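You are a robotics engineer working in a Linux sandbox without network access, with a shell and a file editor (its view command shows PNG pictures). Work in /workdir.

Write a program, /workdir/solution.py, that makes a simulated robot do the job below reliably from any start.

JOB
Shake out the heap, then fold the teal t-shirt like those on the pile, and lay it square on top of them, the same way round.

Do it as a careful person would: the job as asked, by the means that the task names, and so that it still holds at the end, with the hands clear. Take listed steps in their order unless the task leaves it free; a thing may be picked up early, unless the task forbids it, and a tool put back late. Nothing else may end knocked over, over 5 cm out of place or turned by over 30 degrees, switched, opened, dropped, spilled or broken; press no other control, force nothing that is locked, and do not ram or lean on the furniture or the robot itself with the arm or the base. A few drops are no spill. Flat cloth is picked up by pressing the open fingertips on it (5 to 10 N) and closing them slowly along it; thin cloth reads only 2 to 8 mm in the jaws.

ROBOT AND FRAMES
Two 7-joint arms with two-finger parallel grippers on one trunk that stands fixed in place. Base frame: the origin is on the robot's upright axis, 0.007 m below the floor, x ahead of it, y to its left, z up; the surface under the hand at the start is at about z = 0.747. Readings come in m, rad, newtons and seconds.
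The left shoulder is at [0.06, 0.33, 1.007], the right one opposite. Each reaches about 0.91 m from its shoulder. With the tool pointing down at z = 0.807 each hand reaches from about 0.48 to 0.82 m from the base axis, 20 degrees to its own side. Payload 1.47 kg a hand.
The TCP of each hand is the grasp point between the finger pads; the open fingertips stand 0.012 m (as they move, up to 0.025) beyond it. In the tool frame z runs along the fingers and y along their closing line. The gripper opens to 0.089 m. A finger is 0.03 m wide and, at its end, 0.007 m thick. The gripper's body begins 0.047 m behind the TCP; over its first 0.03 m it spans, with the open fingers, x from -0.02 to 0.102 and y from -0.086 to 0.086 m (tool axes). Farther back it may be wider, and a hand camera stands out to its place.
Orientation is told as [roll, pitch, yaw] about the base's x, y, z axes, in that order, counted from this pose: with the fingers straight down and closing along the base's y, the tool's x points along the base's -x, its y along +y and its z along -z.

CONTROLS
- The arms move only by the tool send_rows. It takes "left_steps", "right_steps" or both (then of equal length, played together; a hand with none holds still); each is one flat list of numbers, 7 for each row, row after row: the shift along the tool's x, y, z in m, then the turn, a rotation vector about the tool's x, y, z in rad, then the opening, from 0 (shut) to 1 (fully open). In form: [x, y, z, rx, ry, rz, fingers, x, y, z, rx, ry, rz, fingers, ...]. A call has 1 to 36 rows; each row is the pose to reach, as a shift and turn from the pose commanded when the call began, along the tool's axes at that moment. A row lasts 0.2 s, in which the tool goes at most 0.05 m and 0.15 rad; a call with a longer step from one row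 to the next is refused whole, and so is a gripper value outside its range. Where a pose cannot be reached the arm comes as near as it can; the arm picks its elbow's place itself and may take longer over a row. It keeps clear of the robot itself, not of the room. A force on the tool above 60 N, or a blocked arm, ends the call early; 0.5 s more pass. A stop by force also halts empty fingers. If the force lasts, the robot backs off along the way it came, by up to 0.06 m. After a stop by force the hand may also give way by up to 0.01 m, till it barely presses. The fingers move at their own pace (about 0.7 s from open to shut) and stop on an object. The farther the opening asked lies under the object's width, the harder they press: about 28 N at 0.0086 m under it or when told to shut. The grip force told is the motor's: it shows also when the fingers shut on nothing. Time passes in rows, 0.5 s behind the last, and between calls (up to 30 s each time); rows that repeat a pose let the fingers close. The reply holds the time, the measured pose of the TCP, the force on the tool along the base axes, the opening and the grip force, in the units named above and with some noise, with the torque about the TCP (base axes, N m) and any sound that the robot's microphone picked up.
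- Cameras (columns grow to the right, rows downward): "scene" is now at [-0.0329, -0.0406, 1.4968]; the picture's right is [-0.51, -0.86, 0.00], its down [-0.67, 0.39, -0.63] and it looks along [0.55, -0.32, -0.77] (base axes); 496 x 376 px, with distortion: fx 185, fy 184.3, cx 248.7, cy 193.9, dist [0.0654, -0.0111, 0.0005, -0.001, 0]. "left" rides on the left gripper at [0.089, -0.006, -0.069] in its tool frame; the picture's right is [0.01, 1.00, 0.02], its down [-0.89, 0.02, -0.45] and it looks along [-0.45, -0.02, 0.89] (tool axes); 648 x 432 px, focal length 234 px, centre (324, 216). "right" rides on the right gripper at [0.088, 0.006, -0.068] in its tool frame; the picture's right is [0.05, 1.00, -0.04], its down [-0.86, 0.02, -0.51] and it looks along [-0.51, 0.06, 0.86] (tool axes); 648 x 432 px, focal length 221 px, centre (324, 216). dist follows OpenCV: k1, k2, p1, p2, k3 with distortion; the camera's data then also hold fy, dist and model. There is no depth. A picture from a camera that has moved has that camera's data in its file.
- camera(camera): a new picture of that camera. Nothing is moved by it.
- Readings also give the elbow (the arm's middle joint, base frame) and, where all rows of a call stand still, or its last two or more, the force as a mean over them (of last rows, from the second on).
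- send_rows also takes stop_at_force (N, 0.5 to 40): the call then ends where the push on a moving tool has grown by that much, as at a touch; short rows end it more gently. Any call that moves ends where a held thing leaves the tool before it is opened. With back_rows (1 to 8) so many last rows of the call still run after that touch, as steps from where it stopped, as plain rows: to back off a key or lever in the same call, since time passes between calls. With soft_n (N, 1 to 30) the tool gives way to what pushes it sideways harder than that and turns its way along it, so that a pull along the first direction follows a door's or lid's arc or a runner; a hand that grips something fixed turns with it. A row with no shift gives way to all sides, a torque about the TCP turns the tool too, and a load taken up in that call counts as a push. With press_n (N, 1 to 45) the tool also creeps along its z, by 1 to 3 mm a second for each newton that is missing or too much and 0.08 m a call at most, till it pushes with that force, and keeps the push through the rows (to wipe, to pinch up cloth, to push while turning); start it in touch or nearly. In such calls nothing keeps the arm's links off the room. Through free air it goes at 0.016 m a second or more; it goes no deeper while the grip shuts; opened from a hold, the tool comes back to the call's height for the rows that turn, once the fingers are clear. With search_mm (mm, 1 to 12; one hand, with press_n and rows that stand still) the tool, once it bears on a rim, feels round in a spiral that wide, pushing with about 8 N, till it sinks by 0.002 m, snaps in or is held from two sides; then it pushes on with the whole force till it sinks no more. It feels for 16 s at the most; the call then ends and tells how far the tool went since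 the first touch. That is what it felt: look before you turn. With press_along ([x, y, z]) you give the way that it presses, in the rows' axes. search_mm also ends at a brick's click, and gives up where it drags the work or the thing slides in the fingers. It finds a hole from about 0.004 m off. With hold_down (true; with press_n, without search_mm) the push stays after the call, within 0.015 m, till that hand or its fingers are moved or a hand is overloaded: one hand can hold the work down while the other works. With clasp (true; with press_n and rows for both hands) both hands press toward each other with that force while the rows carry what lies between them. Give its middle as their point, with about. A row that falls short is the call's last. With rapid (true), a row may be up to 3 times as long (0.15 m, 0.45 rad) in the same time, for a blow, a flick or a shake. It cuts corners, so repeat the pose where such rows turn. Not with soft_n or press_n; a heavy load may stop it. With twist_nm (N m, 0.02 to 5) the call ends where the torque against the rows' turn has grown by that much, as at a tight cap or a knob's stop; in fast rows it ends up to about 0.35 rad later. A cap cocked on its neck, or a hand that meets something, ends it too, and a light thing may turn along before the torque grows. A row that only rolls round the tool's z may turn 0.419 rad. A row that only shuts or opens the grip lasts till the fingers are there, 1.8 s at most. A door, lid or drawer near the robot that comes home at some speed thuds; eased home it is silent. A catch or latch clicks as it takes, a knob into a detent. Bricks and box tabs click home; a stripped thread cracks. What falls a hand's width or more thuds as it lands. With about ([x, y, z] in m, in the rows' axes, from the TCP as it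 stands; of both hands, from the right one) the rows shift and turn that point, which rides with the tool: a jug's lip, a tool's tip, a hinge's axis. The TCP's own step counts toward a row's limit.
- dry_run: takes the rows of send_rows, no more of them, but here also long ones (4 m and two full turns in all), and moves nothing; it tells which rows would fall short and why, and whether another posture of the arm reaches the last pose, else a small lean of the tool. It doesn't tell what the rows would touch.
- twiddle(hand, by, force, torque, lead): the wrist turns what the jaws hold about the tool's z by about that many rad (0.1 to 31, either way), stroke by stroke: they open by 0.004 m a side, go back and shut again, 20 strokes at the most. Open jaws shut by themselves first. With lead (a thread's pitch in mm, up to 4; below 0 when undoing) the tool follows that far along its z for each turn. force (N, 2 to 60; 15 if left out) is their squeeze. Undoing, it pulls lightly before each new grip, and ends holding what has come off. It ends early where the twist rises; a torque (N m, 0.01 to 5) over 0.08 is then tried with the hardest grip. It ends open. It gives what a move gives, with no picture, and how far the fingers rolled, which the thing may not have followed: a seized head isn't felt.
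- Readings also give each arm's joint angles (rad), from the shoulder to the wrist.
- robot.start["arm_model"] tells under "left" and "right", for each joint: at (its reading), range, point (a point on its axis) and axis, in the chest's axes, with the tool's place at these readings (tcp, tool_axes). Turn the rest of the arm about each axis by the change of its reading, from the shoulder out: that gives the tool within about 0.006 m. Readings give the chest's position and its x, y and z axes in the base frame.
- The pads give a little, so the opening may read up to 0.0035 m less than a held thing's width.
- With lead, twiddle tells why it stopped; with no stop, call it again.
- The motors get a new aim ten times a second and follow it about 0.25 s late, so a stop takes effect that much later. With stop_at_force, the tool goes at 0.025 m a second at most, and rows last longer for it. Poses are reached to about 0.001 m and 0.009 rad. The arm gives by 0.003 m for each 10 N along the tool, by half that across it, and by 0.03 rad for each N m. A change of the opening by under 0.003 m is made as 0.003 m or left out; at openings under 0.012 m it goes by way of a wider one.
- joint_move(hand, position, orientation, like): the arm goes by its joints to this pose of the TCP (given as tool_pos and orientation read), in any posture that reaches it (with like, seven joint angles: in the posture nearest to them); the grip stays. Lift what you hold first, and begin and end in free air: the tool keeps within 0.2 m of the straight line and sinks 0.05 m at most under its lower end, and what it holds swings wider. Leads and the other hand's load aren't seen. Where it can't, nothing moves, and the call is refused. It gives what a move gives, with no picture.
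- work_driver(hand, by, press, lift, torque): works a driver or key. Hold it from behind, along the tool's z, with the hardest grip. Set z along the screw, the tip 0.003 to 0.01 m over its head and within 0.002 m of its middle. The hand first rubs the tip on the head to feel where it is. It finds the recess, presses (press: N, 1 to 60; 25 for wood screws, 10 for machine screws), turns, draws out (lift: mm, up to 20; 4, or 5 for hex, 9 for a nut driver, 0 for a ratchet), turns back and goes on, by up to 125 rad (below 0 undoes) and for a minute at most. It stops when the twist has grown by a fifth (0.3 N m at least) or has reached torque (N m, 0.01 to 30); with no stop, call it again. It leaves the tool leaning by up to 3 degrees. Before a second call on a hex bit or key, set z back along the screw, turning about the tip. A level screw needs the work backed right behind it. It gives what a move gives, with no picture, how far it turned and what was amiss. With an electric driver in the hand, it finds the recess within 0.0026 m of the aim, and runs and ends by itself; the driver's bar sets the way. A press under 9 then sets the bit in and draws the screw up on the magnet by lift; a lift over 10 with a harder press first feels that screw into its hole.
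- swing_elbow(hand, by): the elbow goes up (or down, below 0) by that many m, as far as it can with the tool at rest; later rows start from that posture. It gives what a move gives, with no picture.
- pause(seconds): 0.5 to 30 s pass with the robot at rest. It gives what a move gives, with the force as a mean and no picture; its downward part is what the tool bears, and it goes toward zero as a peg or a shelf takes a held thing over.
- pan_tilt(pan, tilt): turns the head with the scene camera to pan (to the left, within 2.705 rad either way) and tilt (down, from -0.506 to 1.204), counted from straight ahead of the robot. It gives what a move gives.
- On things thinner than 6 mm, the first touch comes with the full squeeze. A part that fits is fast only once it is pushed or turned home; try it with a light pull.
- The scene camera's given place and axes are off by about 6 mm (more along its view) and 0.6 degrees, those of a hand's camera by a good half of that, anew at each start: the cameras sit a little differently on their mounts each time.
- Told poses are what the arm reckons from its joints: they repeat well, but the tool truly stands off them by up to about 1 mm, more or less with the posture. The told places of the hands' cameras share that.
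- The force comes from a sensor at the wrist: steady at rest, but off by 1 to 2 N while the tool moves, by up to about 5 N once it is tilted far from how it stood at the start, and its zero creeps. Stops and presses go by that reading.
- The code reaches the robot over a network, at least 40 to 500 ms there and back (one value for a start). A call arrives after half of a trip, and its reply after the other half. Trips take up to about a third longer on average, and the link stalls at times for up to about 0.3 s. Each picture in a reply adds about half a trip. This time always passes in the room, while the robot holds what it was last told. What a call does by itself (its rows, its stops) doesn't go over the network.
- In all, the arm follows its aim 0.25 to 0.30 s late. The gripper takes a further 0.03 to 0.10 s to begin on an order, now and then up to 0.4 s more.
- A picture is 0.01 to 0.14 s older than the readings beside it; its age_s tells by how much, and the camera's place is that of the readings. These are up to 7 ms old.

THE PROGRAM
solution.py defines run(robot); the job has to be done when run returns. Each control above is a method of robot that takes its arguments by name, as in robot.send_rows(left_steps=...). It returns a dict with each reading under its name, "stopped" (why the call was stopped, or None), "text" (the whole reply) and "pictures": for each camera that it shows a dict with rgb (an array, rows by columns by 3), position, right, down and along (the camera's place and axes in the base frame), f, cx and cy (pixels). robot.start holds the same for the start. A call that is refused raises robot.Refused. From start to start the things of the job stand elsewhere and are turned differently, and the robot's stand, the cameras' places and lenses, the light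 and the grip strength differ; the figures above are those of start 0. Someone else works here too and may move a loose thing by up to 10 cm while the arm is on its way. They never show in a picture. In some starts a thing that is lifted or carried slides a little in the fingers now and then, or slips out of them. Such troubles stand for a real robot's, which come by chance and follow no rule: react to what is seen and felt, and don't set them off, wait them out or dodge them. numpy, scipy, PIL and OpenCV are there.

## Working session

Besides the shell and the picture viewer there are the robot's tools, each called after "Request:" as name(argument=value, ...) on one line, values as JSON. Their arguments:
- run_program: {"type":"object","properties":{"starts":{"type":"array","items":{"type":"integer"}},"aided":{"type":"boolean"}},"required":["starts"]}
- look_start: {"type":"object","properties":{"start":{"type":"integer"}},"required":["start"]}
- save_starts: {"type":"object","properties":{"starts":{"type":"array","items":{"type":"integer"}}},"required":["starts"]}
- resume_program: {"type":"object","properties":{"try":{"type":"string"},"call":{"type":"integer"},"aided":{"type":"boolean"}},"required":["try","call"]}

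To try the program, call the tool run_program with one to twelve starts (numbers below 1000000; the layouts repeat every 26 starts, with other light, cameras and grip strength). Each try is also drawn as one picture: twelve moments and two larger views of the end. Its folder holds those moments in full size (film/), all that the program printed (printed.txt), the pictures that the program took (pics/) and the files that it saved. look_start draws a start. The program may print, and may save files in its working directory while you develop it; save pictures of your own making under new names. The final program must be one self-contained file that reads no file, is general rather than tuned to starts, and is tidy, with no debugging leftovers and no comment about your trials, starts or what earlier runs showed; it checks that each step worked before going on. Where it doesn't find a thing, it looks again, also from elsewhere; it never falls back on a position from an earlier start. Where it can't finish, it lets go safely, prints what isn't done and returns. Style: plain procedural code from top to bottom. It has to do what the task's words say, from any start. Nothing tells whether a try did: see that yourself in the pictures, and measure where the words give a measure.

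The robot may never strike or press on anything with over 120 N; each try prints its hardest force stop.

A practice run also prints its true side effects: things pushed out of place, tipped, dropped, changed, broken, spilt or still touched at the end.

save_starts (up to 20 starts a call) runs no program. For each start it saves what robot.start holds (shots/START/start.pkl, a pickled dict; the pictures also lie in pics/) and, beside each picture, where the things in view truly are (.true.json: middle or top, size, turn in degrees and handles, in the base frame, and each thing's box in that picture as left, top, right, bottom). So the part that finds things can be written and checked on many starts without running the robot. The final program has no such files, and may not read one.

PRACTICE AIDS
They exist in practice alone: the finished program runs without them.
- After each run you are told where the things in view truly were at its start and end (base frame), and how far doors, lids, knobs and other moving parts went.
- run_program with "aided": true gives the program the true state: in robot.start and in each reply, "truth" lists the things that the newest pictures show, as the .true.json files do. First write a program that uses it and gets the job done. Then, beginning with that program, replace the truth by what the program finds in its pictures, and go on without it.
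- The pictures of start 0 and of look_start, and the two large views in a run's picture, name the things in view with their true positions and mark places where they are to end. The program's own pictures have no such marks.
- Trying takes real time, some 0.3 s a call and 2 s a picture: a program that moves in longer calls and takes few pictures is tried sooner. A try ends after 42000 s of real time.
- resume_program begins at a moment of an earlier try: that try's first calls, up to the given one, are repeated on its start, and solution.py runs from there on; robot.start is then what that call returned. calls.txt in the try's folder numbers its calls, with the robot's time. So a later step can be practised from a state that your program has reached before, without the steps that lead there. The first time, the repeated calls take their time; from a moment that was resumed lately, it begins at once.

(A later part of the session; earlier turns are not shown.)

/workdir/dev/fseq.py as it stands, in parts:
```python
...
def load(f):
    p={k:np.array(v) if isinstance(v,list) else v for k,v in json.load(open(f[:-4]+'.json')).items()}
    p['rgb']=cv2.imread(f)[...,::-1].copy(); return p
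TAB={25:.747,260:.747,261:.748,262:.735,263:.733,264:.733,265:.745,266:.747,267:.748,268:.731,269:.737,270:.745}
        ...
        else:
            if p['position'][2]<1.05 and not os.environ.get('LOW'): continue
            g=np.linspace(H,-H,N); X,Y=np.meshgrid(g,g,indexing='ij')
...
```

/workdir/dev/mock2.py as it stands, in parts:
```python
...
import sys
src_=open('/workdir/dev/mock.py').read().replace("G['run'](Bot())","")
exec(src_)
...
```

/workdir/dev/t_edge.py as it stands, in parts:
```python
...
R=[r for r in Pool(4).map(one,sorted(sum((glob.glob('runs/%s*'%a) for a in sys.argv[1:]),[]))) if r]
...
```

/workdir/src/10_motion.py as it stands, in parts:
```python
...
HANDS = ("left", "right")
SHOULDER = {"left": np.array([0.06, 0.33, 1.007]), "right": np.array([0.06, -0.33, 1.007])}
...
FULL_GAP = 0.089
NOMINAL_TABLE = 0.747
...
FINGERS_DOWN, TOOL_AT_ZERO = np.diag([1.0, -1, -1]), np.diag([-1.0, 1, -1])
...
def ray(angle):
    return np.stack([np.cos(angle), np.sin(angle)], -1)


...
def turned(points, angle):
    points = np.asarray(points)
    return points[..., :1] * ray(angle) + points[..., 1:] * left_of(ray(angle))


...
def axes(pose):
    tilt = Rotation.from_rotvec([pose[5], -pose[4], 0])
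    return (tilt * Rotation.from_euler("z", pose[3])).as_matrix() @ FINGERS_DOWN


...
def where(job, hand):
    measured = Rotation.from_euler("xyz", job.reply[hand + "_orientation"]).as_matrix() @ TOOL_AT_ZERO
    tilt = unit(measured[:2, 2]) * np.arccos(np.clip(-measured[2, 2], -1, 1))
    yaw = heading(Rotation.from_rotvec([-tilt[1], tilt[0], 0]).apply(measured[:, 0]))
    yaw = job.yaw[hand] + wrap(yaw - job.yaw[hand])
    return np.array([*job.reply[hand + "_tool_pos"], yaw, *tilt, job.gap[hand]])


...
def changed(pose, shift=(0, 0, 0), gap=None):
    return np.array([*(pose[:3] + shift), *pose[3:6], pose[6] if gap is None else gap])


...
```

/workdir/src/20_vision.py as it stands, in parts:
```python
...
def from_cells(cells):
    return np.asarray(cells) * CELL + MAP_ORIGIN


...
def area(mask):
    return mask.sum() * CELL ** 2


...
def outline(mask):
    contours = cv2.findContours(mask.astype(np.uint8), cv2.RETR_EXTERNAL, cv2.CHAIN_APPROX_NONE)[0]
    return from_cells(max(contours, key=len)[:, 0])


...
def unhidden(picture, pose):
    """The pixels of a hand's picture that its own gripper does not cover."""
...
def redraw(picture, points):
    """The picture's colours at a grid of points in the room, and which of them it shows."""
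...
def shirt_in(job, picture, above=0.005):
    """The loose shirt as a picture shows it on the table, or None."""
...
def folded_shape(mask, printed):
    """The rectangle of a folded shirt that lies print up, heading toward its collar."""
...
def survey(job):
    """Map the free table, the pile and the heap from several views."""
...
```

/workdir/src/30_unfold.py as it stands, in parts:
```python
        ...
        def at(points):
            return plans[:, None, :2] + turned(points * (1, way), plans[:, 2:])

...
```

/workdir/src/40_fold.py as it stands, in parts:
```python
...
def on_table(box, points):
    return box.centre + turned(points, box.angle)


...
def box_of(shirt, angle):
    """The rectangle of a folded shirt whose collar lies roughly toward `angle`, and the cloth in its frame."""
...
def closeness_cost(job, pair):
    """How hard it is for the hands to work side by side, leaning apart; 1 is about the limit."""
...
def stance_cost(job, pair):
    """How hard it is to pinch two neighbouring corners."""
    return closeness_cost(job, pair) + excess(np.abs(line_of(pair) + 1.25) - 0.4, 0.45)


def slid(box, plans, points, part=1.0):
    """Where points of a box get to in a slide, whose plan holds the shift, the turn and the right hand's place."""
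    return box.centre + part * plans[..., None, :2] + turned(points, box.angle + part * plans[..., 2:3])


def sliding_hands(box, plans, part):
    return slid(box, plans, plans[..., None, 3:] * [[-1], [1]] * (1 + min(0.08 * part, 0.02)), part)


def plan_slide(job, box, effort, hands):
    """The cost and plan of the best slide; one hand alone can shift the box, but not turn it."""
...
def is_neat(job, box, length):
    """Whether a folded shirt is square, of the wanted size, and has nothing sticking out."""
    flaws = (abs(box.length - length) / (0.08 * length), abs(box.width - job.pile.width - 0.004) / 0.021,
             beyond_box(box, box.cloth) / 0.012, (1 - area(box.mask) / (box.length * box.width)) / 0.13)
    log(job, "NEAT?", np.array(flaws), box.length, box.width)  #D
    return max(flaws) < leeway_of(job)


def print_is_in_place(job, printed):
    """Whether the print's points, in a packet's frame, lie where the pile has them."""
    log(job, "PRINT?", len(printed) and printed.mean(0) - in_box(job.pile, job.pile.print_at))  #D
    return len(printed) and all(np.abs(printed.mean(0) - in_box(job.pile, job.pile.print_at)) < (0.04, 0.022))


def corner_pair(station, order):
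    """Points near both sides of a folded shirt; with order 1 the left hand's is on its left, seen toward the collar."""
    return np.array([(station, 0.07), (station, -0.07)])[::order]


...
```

View /workdir/view/a.png

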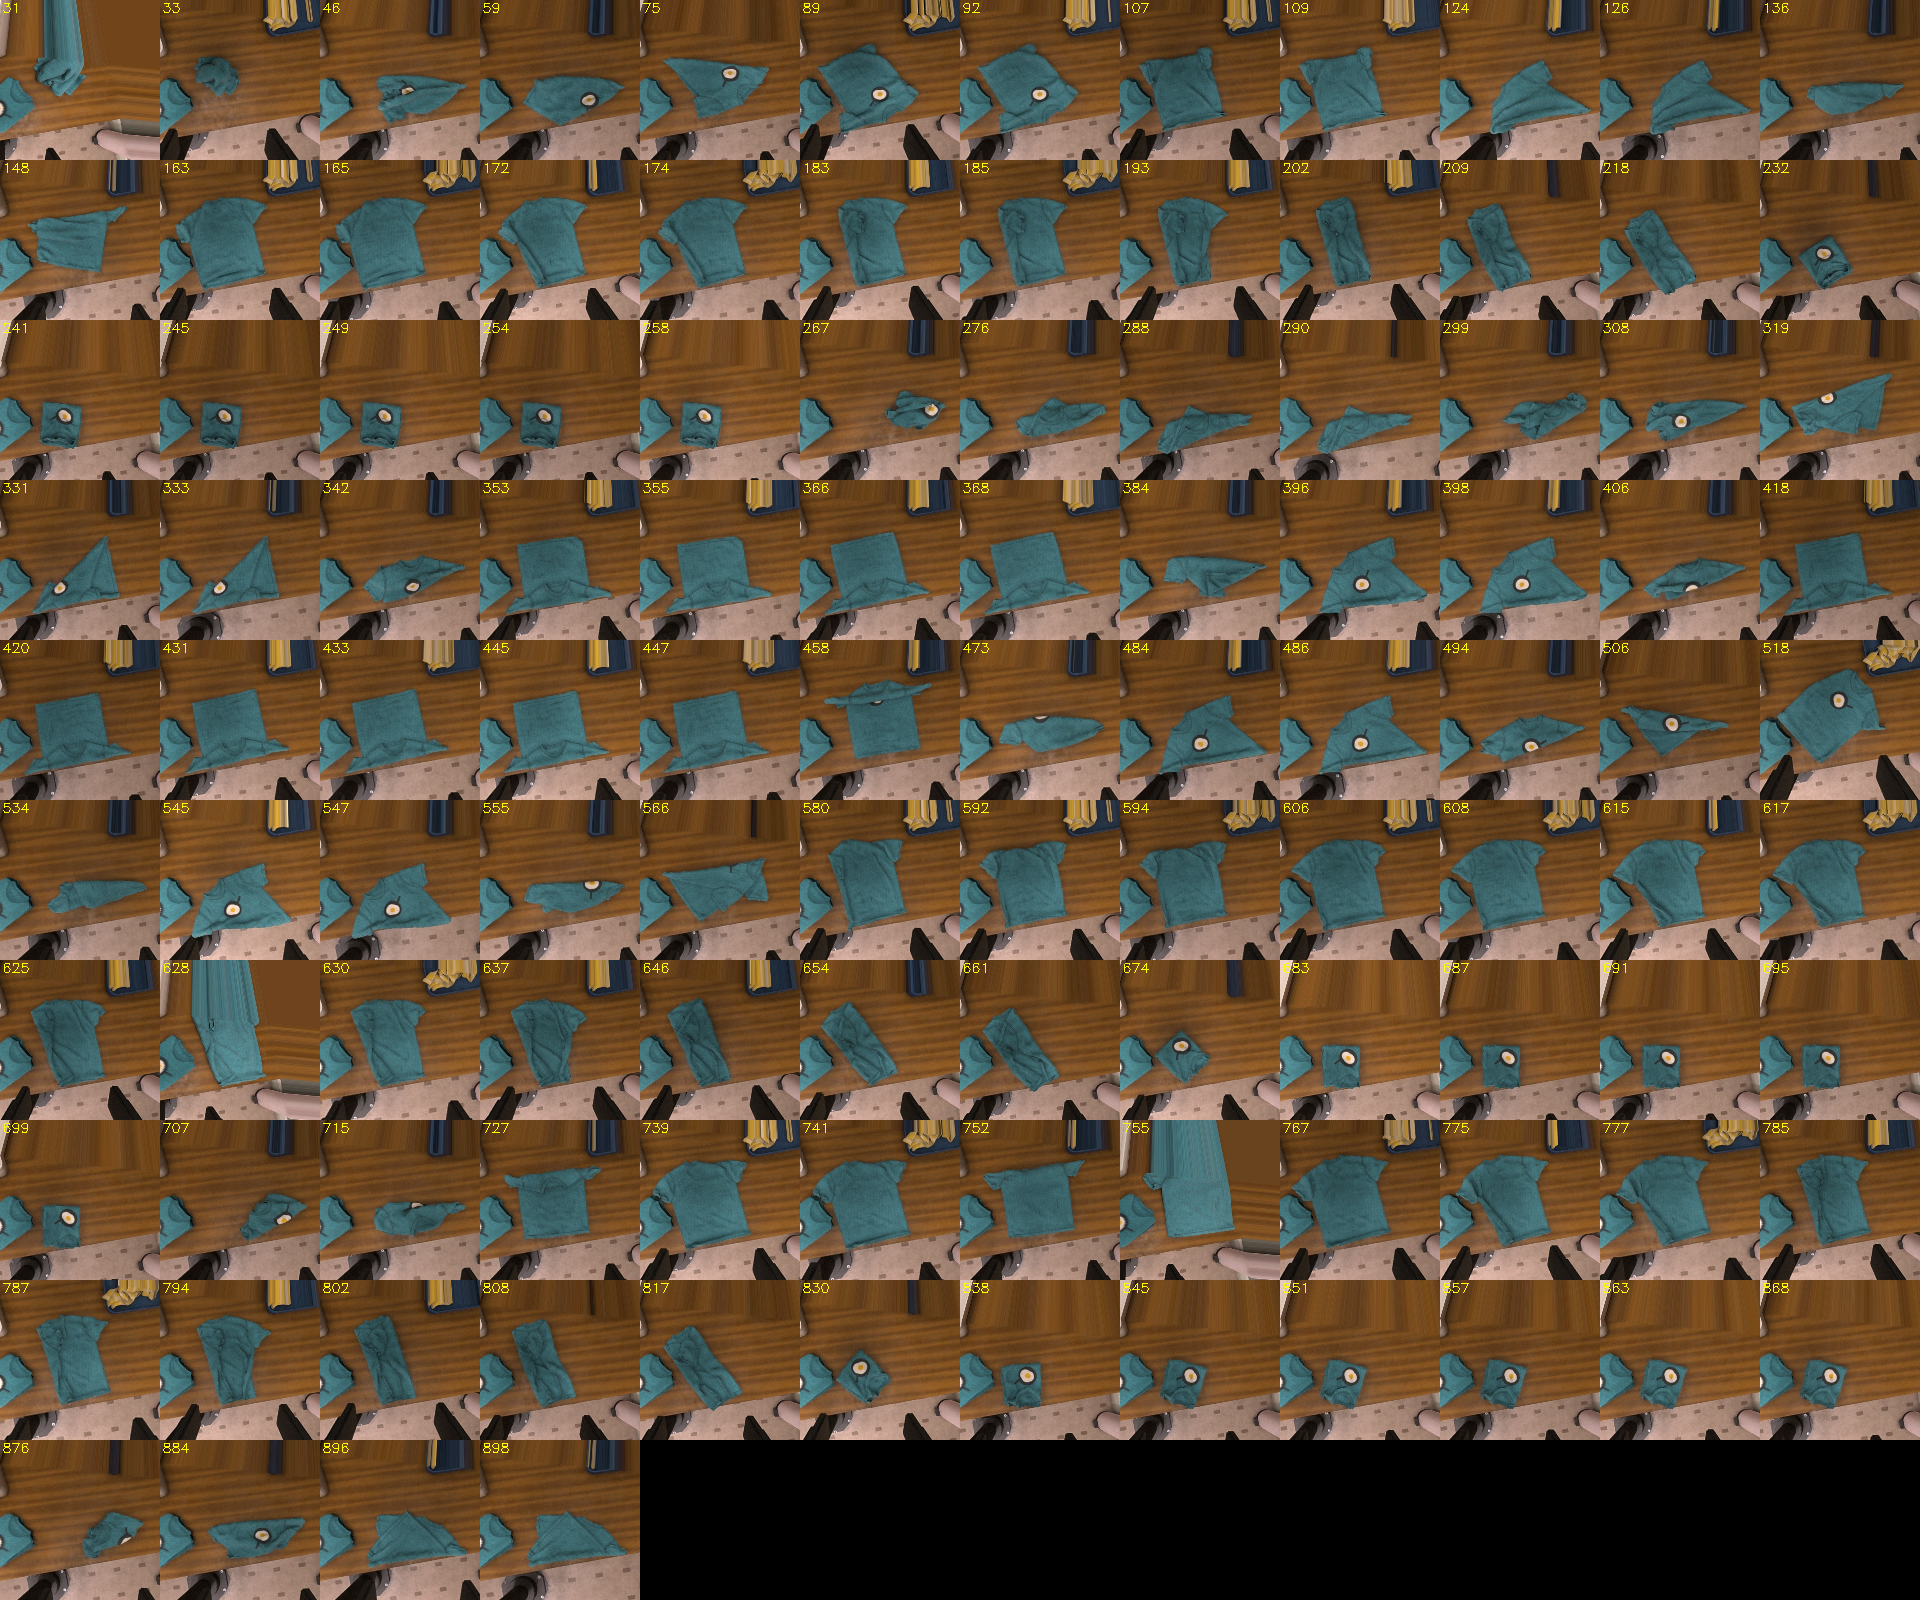

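```bash
cd /workdir && cat > dev/fjob.py <<'EOF'
# rebuild a job from a final run's pictures
import sys, glob, json, numpy as np, cv2, os, pickle
from scipy.spatial.transform import Rotation as R
sys.path.insert(0,'/workdir/dev'); os.chdir('/workdir')
from fseq import load, TAB
np.set_printoptions(precision=3, suppress=True, linewidth=200)
exec(''.join(open(f).read() for f in sorted(glob.glob(os.environ.get('SRC','src')+'/*.py'))))
QUIET=[True]
def log(job,*a):
    if not QUIET[0]: print('   ',*a)
def log_map(*a): pass
log_move=log_photo=log_map
def files(d,cam='right'): return {int(os.path.basename(f).split('_')[0]):f for f in sorted(glob.glob(f'runs/{d}/pics/*_{cam}.png'),key=lambda f:int(os.path.basename(f).split('_')[0]))}
def pic(job,k,gap=FULL_GAP):
    p=load(job.files[k]); p0=job.p0
    C=np.array([p[n] for n in('right','down','along')]).T; C0=np.array([p0[n] for n in('right','down','along')]).T
    M=C@C0.T@TOOL_AT_ZERO
    job.reply.update(right_tool_pos=p['position']-M@(0.088,0.0,-0.068),right_orientation=R.from_matrix(M@TOOL_AT_ZERO).as_euler('xyz'))
    pose=changed(where(job,'right'),gap=gap)
    p['clear']=unhidden(p,pose); p['position']=p['position']+axes(pose)@job.lens_shift['right']; return p
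def mkjob(d):
    global look,touch_table
    F=files(d); s=int(d.split('start')[1])
    job=SimpleNamespace(reply={'t':0},table=NOMINAL_TABLE,random=np.random.default_rng(0),lens_shift=dict.fromkeys(HANDS,np.zeros(3)),yaw=dict.fromkeys(HANDS,0.),gap=dict.fromkeys(HANDS,FULL_GAP),files=F,p0=load(F[0]))
    ks=iter(list(F)[1:])
    look=lambda job,*a: pic(job,next(ks))
    def touch_table(job,spot): job.table=TAB[s]
    survey(job); return job
def view(p,c,a,z,N=300,H=.16):
    g=np.linspace(H,-H,N); X,Y=np.meshgrid(g,g,indexing='ij')
    return np.ascontiguousarray(redraw(p,np.dstack([c+turned(np.dstack([X,Y]),a),X*0+z]))[0].clip(0,255).astype('u1'))
def px(q,c,a,N=300,H=.16): return np.rint((H-turned(np.array(q)[...,:2]-c,-a))[...,::-1]/(2*H)*N).astype('i4')
def show(ims,L,C):
    for im,l in zip(ims,L): cv2.putText(im,str(l),(2,14),0,.5,(255,255,0),1)
    ims=list(ims)
    while len(ims)%C: ims.append(ims[0]*0)
    cv2.imwrite('view/a.png',np.vstack([np.hstack(ims[i:i+C]) for i in range(0,len(ims),C)])[...,::-1])
EOF
cat > dev/f1.py <<'EOF'
from fjob import *
ims=[];L=[]
for a in sys.argv[1:]:
    d,ks=a.split(':'); QUIET[0]=True; job=mkjob('037_start'+d); QUIET[0]=False
    print(d,job.pile.centre,job.pile.angle,job.pile.length,job.pile.width,job.lens_shift['right'])
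    for k in map(int,ks.split(',')):
        p=pic(job,k); sh=shirt_in(job,p,0.014); print(k)
        if area(sh.print)>0.0005:
            b=box_of(sh,folded_shape(sh.mask,sh.print).angle); is_neat(job,b,job.pile.length+.003); print_is_in_place(job,b.print); H=.16
        else:
            b=box_of(sh,0.3); is_neat(job,b,2*job.pile.length); H=.27
        im=view(p,b.centre,b.angle,job.table+.014,H=H)
        cv2.polylines(im,[px(outline(sh.mask),b.centre,b.angle,H=H)],True,(255,255,0),1); ims.append(im); L.append(f'{d} {k}')
show(ims,L,6)
EOF
python3 dev/f1.py 264:165,202,209,218,232,258,608,646,654,661,674,699,767,802,808,817,830,868
```

```text
264 [ 0.507 -0.1  ] -0.8727790877972126 0.2137771262171022 0.1774004269374028 [ 0.007  0.    -0.004]
165
    NEAT? [0.405 9.818 3.28  1.416] 0.4137077563561637 0.38757837033848064
202
    NEAT? [0.501 0.269 0.573 0.285] 0.410408596549141 0.17575614203701012
209
    NEAT? [0.604 0.17  0.529 0.621] 0.4068780568426435 0.18496190811833152
218
    NEAT? [0.665 0.061 0.364 0.507] 0.40480232599402827 0.18267276651618358
232
    NEAT? [0.731 0.196 0.274 0.236] 0.20409675913820202 0.1855172720837931
    PRINT? [0.001 0.001]
258
    NEAT? [0.699 0.159 0.22  0.217] 0.20466134083312232 0.18474536225105717
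    PRINT? [-0.001  0.001]
608
    NEAT? [0.537 9.564 3.025 1.287] 0.40917363068174023 0.3822536915347856
646
    NEAT? [0.328 0.259 0.605 0.603] 0.4163199558438295 0.1759572341601815
654
    NEAT? [0.438 0.215 0.624 0.575] 0.41256002672526226 0.17689181432531498
661
    NEAT? [0.592 0.153 0.52  0.567] 0.40729725427637287 0.1781771010910741
674
    NEAT? [0.631 0.242 0.291 0.329] 0.2058371265963615 0.17632149652282847
    PRINT? [0.001 0.02 ]
699
    NEAT? [0.585 0.299 0.202 0.334] 0.2066355285830621 0.17511530859678243
    PRINT? [0.003 0.022]
767
    NEAT? [ 0.19  11.801  3.742  1.888] 0.42105315500036583 0.429224731252369
802
    NEAT? [0.368 0.258 0.478 0.31 ] 0.41496190214697565 0.1759781590552128
808
    NEAT? [0.519 0.03  0.402 0.551] 0.4098049610933413 0.1820366971389185
817
    NEAT? [0.547 0.03  0.399 0.447] 0.4088462900653396 0.18077430163814523
830
    NEAT? [0.493 0.192 0.14  0.405] 0.2082246030994918 0.18542984855374622
    PRINT? [0.    0.013]
868
    NEAT? [0.554 0.165 0.225 0.422] 0.20717739000117735 0.18487126414220845
    PRINT? [0.    0.015]
```

View /workdir/view/a.png

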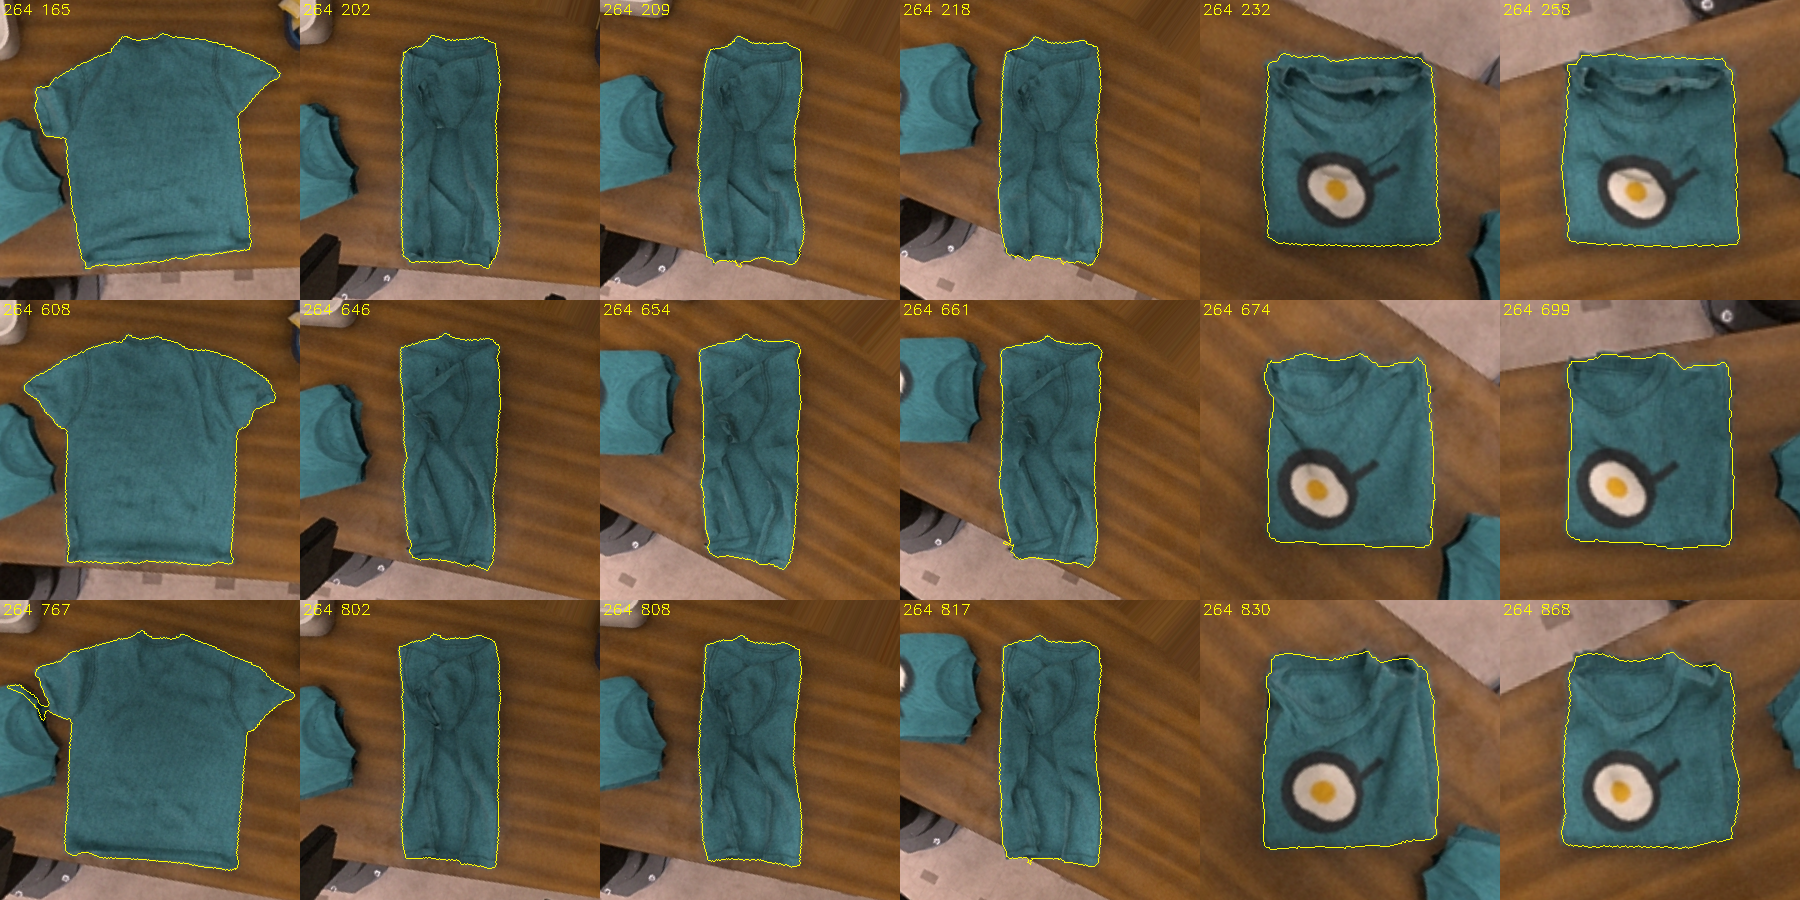

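```bash
cd /workdir && cat > dev/f2.py <<'EOF'
from fjob import *
ims=[];L=[]
for a in sys.argv[1:]:
    d,ks=a.split(':'); job=mkjob('037_start'+d)
    for k in map(int,ks.split(',')):
        p=pic(job,k); sh=shirt_in(job,p,0.014)
        box=box_of(sh,folded_shape(sh.mask,sh.print).angle)
        effort=lambda at: stance_cost(job, at(corner_pair(0.09, 1)))
        print(k,box.centre,box.angle,'other order',stance_cost(job,on_table(box,corner_pair(.09,-1))))
        for h in (1,2):
            c,plan=plan_slide(job,box,effort,h)
            print('  ',h,c,plan,[effort(lambda points: slid(box, plan, points, part)) for part in (0, 1)],np.array([closeness_cost(job, sliding_hands(box, plan, part)) for part in (0, 0.3, 0.7, 1)]))
        c=np.array([.6,-.35]); im=view(p,c,0,job.table+.01,500,.5)
        for m,col in((job.free,(255,0,255)),(job.top,(0,255,0)),(job.pile.mask,(255,255,0))):
            for q in cv2.findContours(m.astype('u1'),cv2.RETR_LIST,cv2.CHAIN_APPROX_NONE)[0]: cv2.polylines(im,[px(from_cells(q[:,0]),c,0,500,.5)],True,col,1)
        cv2.polylines(im,[px(SHOULDER['left'][:2]+r*ray(np.linspace(-2,0,50)),c,0,500,.5) for r in (.75,.83)],False,(255,255,255),1)
        ims.append(im);L.append(k)
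show(ims,L,4)
EOF
python3 dev/f2.py 264:218,232,241,674,683,830,838,845 2>&1 | tail -30;  python3 dev/f2.py 264:232,241,674,683,830,838,845,868; sed -n 215,250p runs/037_start264/calls.txt | tr '\n' ';'; grep -h "PILE " runs/0[23]*_start*/log.txt | awk '{print $0}' | head -0; for r in runs/03[0-6]*; do s=${r##*start}; echo -n "$((s%26)) "; grep -m1 " PILE" $r/log.txt | cut -d']' -f2-3 | cut -c1-36; done | sort -n | awk '$1==4||$1==7||$1==3'
```

```text
<string>:482: RuntimeWarning: Mean of empty slice.
numpy/_core/_methods.py:136: RuntimeWarning: invalid value encountered in divide
  ret = um.true_divide(
218 [ 0.566 -0.349] 0.5672309498709116 other order 695.1933148546323
   1 3.351627255683429 [0.043 0.02  0.    0.    0.   ] [np.float64(0.27910751745849116), np.float64(0.48787152619732604)] [125.463 125.506 126.084 126.941]
   2 1.6249398517565043 [ 0.041  0.022  0.104 -0.006 -0.07 ] [np.float64(0.27910751745849116), np.float64(0.3114337401334374)] [0.178 0.182 0.209 0.255]
232 [ 0.517 -0.385] -2.571109108218643 other order 4.466242850878533
   1 23.07331153141985 [0.026 0.022 0.    0.    0.   ] [np.float64(620.3332457593575), np.float64(606.6453008611564)] [138.874 135.596 131.565 128.78 ]
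   2 19.609464360790387 [-0.013  0.031 -0.693  0.013  0.07 ] [np.float64(620.3332457593575), np.float64(343.17428245085443)] [0.19  0.144 0.132 0.142]
241 [ 0.505 -0.358] 3.0292862804441807 other order 1.109211967037344
   1 21.63780907083921 [0.002 0.005 0.    0.    0.   ] [np.float64(352.1469933935121), np.float64(345.253148686312)] [117.794 117.153 116.317 115.703]
   2 19.193878692762205 [ 0.011 -0.013 -0.254 -0.039  0.06 ] [np.float64(352.1469933935121), np.float64(310.3404011319392)] [0.085 0.055 0.087 0.121]
674 [ 0.542 -0.369] -2.3425312255792043 other order 13.17720799633099
   1 23.235995245693427 [-0.022 -0.024  0.     0.     0.   ] [np.float64(619.1581368353811), np.float64(649.1447871376107)] [133.264 137.188 142.867 147.485]
   2 20.192295324215085 [-0.045  0.015 -0.83   0.019  0.063] [np.float64(619.1581368353811), np.float64(360.78032745469926)] [0.478 0.27  0.244 0.248]
683 [ 0.497 -0.359] -3.1340328876277384 other order 1.3720593155634833
   1 21.811337933181147 [-0.001  0.006  0.     0.     0.   ] [np.float64(382.0065562438851), np.float64(370.9402837940266)] [117.588 116.726 115.616 114.813]
   2 19.30468993201476 [ 0.009  0.007 -0.163 -0.     0.07 ] [np.float64(382.0065562438851), np.float64(331.2327434966695)] [0.072 0.074 0.085 0.094]
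830 [ 0.538 -0.372] -2.301304240734769 other order 16.600851409036597
   1 23.336660354764504 [-0.012 -0.025  0.     0.     0.   ] [np.float64(618.8504740108066), np.float64(675.6353263631272)] [134.431 139.932 148.037 154.713]
   2 19.99914437284221 [-0.045  0.015 -0.83   0.024  0.065] [np.float64(618.8504740108066), np.float64(374.81847522066926)] [0.219 0.141 0.124 0.148]
838 [ 0.502 -0.362] -3.0764213721839506 other order 0.7265498663873451
   1 21.92050159162753 [-0.009  0.006  0.     0.     0.   ] [np.float64(406.8301486521363), np.float64(387.4055460165669)] [119.591 118.256 116.586 115.416]
   2 19.312641729357043 [ 0.004  0.007 -0.217 -0.002  0.074] [np.float64(406.8301486521363), np.float64(337.39770090798834)] [0.066 0.067 0.076 0.085]
845 [ 0.513 -0.366] 2.8778338986745595 other order 1.1929689379584056
   1 21.544739346923556 [ 0.003 -0.     0.     0.     0.   ] [np.float64(328.3593714062569), np.float64(330.852323016697)] [123.339 123.555 123.852 124.081]
   2 18.832096943633015 [ 0.021 -0.029 -0.564 -0.053  0.055] [np.float64(328.3593714062569), np.float64(229.94097343136818)] [0.311 0.104 0.25  0.471]
232 [ 0.517 -0.385] -2.571109108218643 other order 4.466242850878533
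   1 23.07331153141985 [0.026 0.022 0.    0.    0.   ] [np.float64(620.3332457593575), np.float64(606.6453008611564)] [138.874 135.596 131.565 128.78 ]
   2 19.609464360790387 [-0.013  0.031 -0.693  0.013  0.07 ] [np.float64(620.3332457593575), np.float64(343.17428245085443)] [0.19  0.144 0.132 0.142]
241 [ 0.505 -0.358] 3.0292862804441807 other order 1.109211967037344
   1 21.63780907083921 [0.002 0.005 0.    0.    0.   ] [np.float64(352.1469933935121), np.float64(345.253148686312)] [117.794 117.153 116.317 115.703]
   2 19.193878692762205 [ 0.011 -0.013 -0.254 -0.039  0.06 ] [np.float64(352.1469933935121), np.float64(310.3404011319392)] [0.085 0.055 0.087 0.121]
674 [ 0.542 -0.369] -2.3425312255792043 other order 13.17720799633099
   1 23.235995245693427 [-0.022 -0.024  0.     0.     0.   ] [np.float64(619.1581368353811), np.float64(649.1447871376107)] [133.264 137.188 142.867 147.485]
   2 20.192295324215085 [-0.045  0.015 -0.83   0.019  0.063] [np.float64(619.1581368353811), np.float64(360.78032745469926)] [0.478 0.27  0.244 0.248]
683 [ 0.497 -0.359] -3.1340328876277384 other order 1.3720593155634833
   1 21.811337933181147 [-0.001  0.006  0.     0.     0.   ] [np.float64(382.0065562438851), np.float64(370.9402837940266)] [117.588 116.726 115.616 114.813]
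   2 19.30468993201476 [ 0.009  0.007 -0.163 -0.     0.07 ] [np.float64(382.0065562438851), np.float64(331.2327434966695)] [0.072 0.074 0.085 0.094]
830 [ 0.538 -0.372] -2.301304240734769 other order 16.600851409036597
   1 23.336660354764504 [-0.012 -0.025  0.     0.     0.   ] [np.float64(618.8504740108066), np.float64(675.6353263631272)] [134.431 139.932 148.037 154.713]
   2 19.99914437284221 [-0.045  0.015 -0.83   0.024  0.065] [np.float64(618.8504740108066), np.float64(374.81847522066926)] [0.219 0.141 0.124 0.148]
838 [ 0.502 -0.362] -3.0764213721839506 other order 0.7265498663873451
   1 21.92050159162753 [-0.009  0.006  0.     0.     0.   ] [np.float64(406.8301486521363), np.float64(387.4055460165669)] [119.591 118.256 116.586 115.416]
   2 19.312641729357043 [ 0.004  0.007 -0.217 -0.002  0.074] [np.float64(406.8301486521363), np.float64(337.39770090798834)] [0.066 0.067 0.076 0.085]
845 [ 0.513 -0.366] 2.8778338986745595 other order 1.1929689379584056
   1 21.544739346923556 [ 0.003 -0.     0.     0.     0.   ] [np.float64(328.3593714062569), np.float64(330.852323016697)] [123.339 123.555 123.852 124.081]
   2 18.832096943633015 [ 0.021 -0.029 -0.564 -0.053  0.055] [np.float64(328.3593714062569), np.float64(229.94097343136818)] [0.311 0.104 0.25  0.471]
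868 [ 0.513 -0.366] 2.878621875790806 other order 1.19160763374203
   1 21.534661728644192 [ 0.001 -0.     0.     0.     0.   ] [np.float64(328.8212762241494), np.float64(329.7165163384127)] [123.392 123.464 123.56  123.632]
   2 18.8254811133196 [ 0.025 -0.033 -0.565 -0.056  0.056] [np.float64(328.8212762241494), np.float64(236.92362611231002)] [0.507 0.098 0.259 0.512]
215 695.9 s send_rows;216 699.8 s send_rows;217 704.0 s send_rows;218 707.0 s send_rows;219 712.9 s send_rows;220 715.4 s send_rows;221 719.9 s send_rows;222 720.3 s camera;223 725.6 s send_rows;224 734.5 s send_rows;225 742.0 s send_rows;226 745.2 s send_rows;227 751.8 s send_rows;228 754.5 s send_rows;229 759.2 s send_rows;230 759.5 s camera;231 766.4 s send_rows;232 775.4 s send_rows;233 779.9 s send_rows;234 782.7 s send_rows;235 785.9 s send_rows;236 786.4 s camera;237 792.2 s send_rows;238 795.5 s send_rows;239 801.8 s send_rows;240 803.6 s joint_move;241 807.7 s send_rows;242 808.1 s camera;243 810.7 s send_rows;244 811.0 s camera;245 815.3 s send_rows;246 823.4 s send_rows;247 828.7 s send_rows;248 832.0 s send_rows;249 838.0 s send_rows;250 841.3 s send_rows;3  PILE [ 0.555 -0.038] 0.487231152537
3  PILE [ 0.559 -0.042] 0.480053306851
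3  PILE [ 0.562 -0.037] 0.487434419696
3  PILE [ 0.562 -0.04 ] 0.486003311453
3  PILE [ 0.565 -0.045] 0.488019655099
4  PILE [ 0.506 -0.099] -0.88101690969
4  PILE [ 0.507 -0.096] -0.87584267459
4  PILE [ 0.508 -0.101] -0.87356729022
4  PILE [ 0.509 -0.096] -0.87375329158
7  PILE [ 0.431 -0.034] -0.56601481599
7  PILE [ 0.432 -0.032] -0.56596478266
7  PILE [ 0.434 -0.028] -0.56875865093
7  PILE [ 0.435 -0.03 ] -0.57200372952
7  PILE [ 0.436 -0.033] -0.57006992642
```

View /workdir/view/a.png

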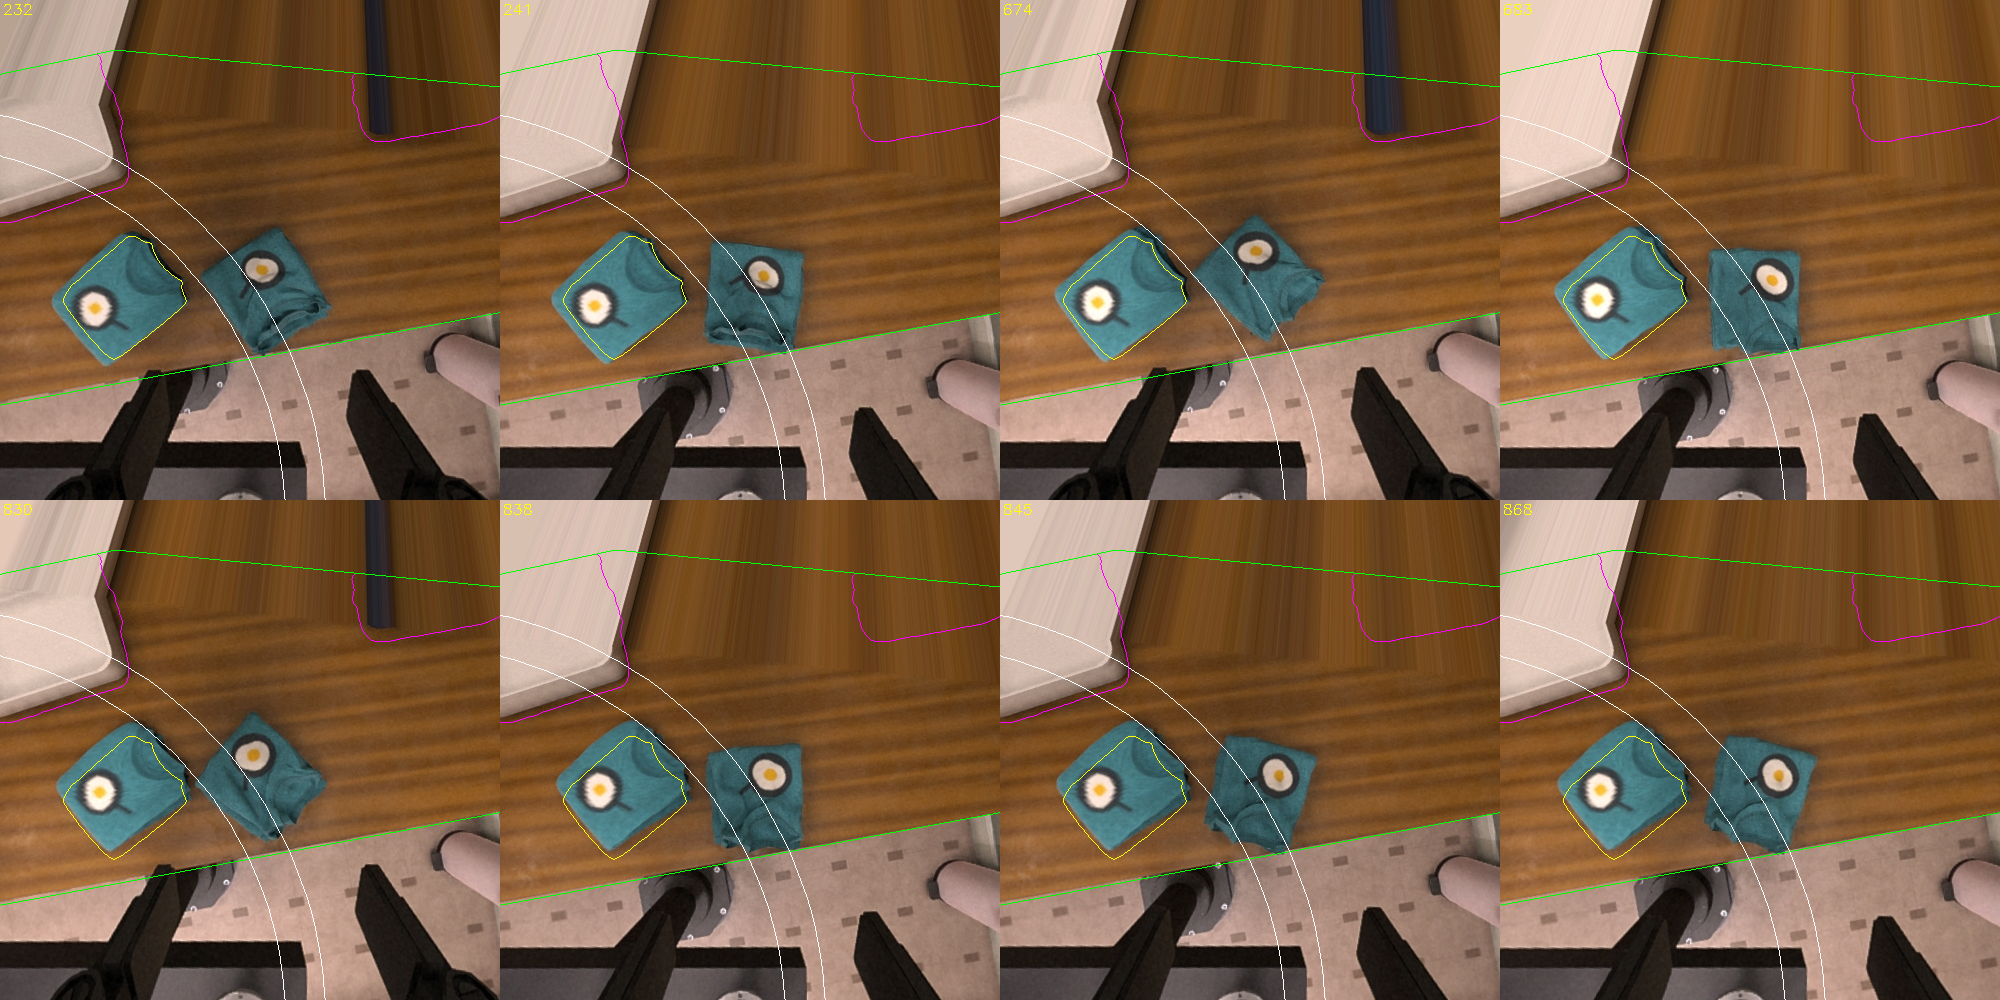

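```bash
cd /workdir && AT=0.52,-0.3,0.42 python3 dev/fseq.py 037_start267 30 2000 160 12
```

```text
108
```

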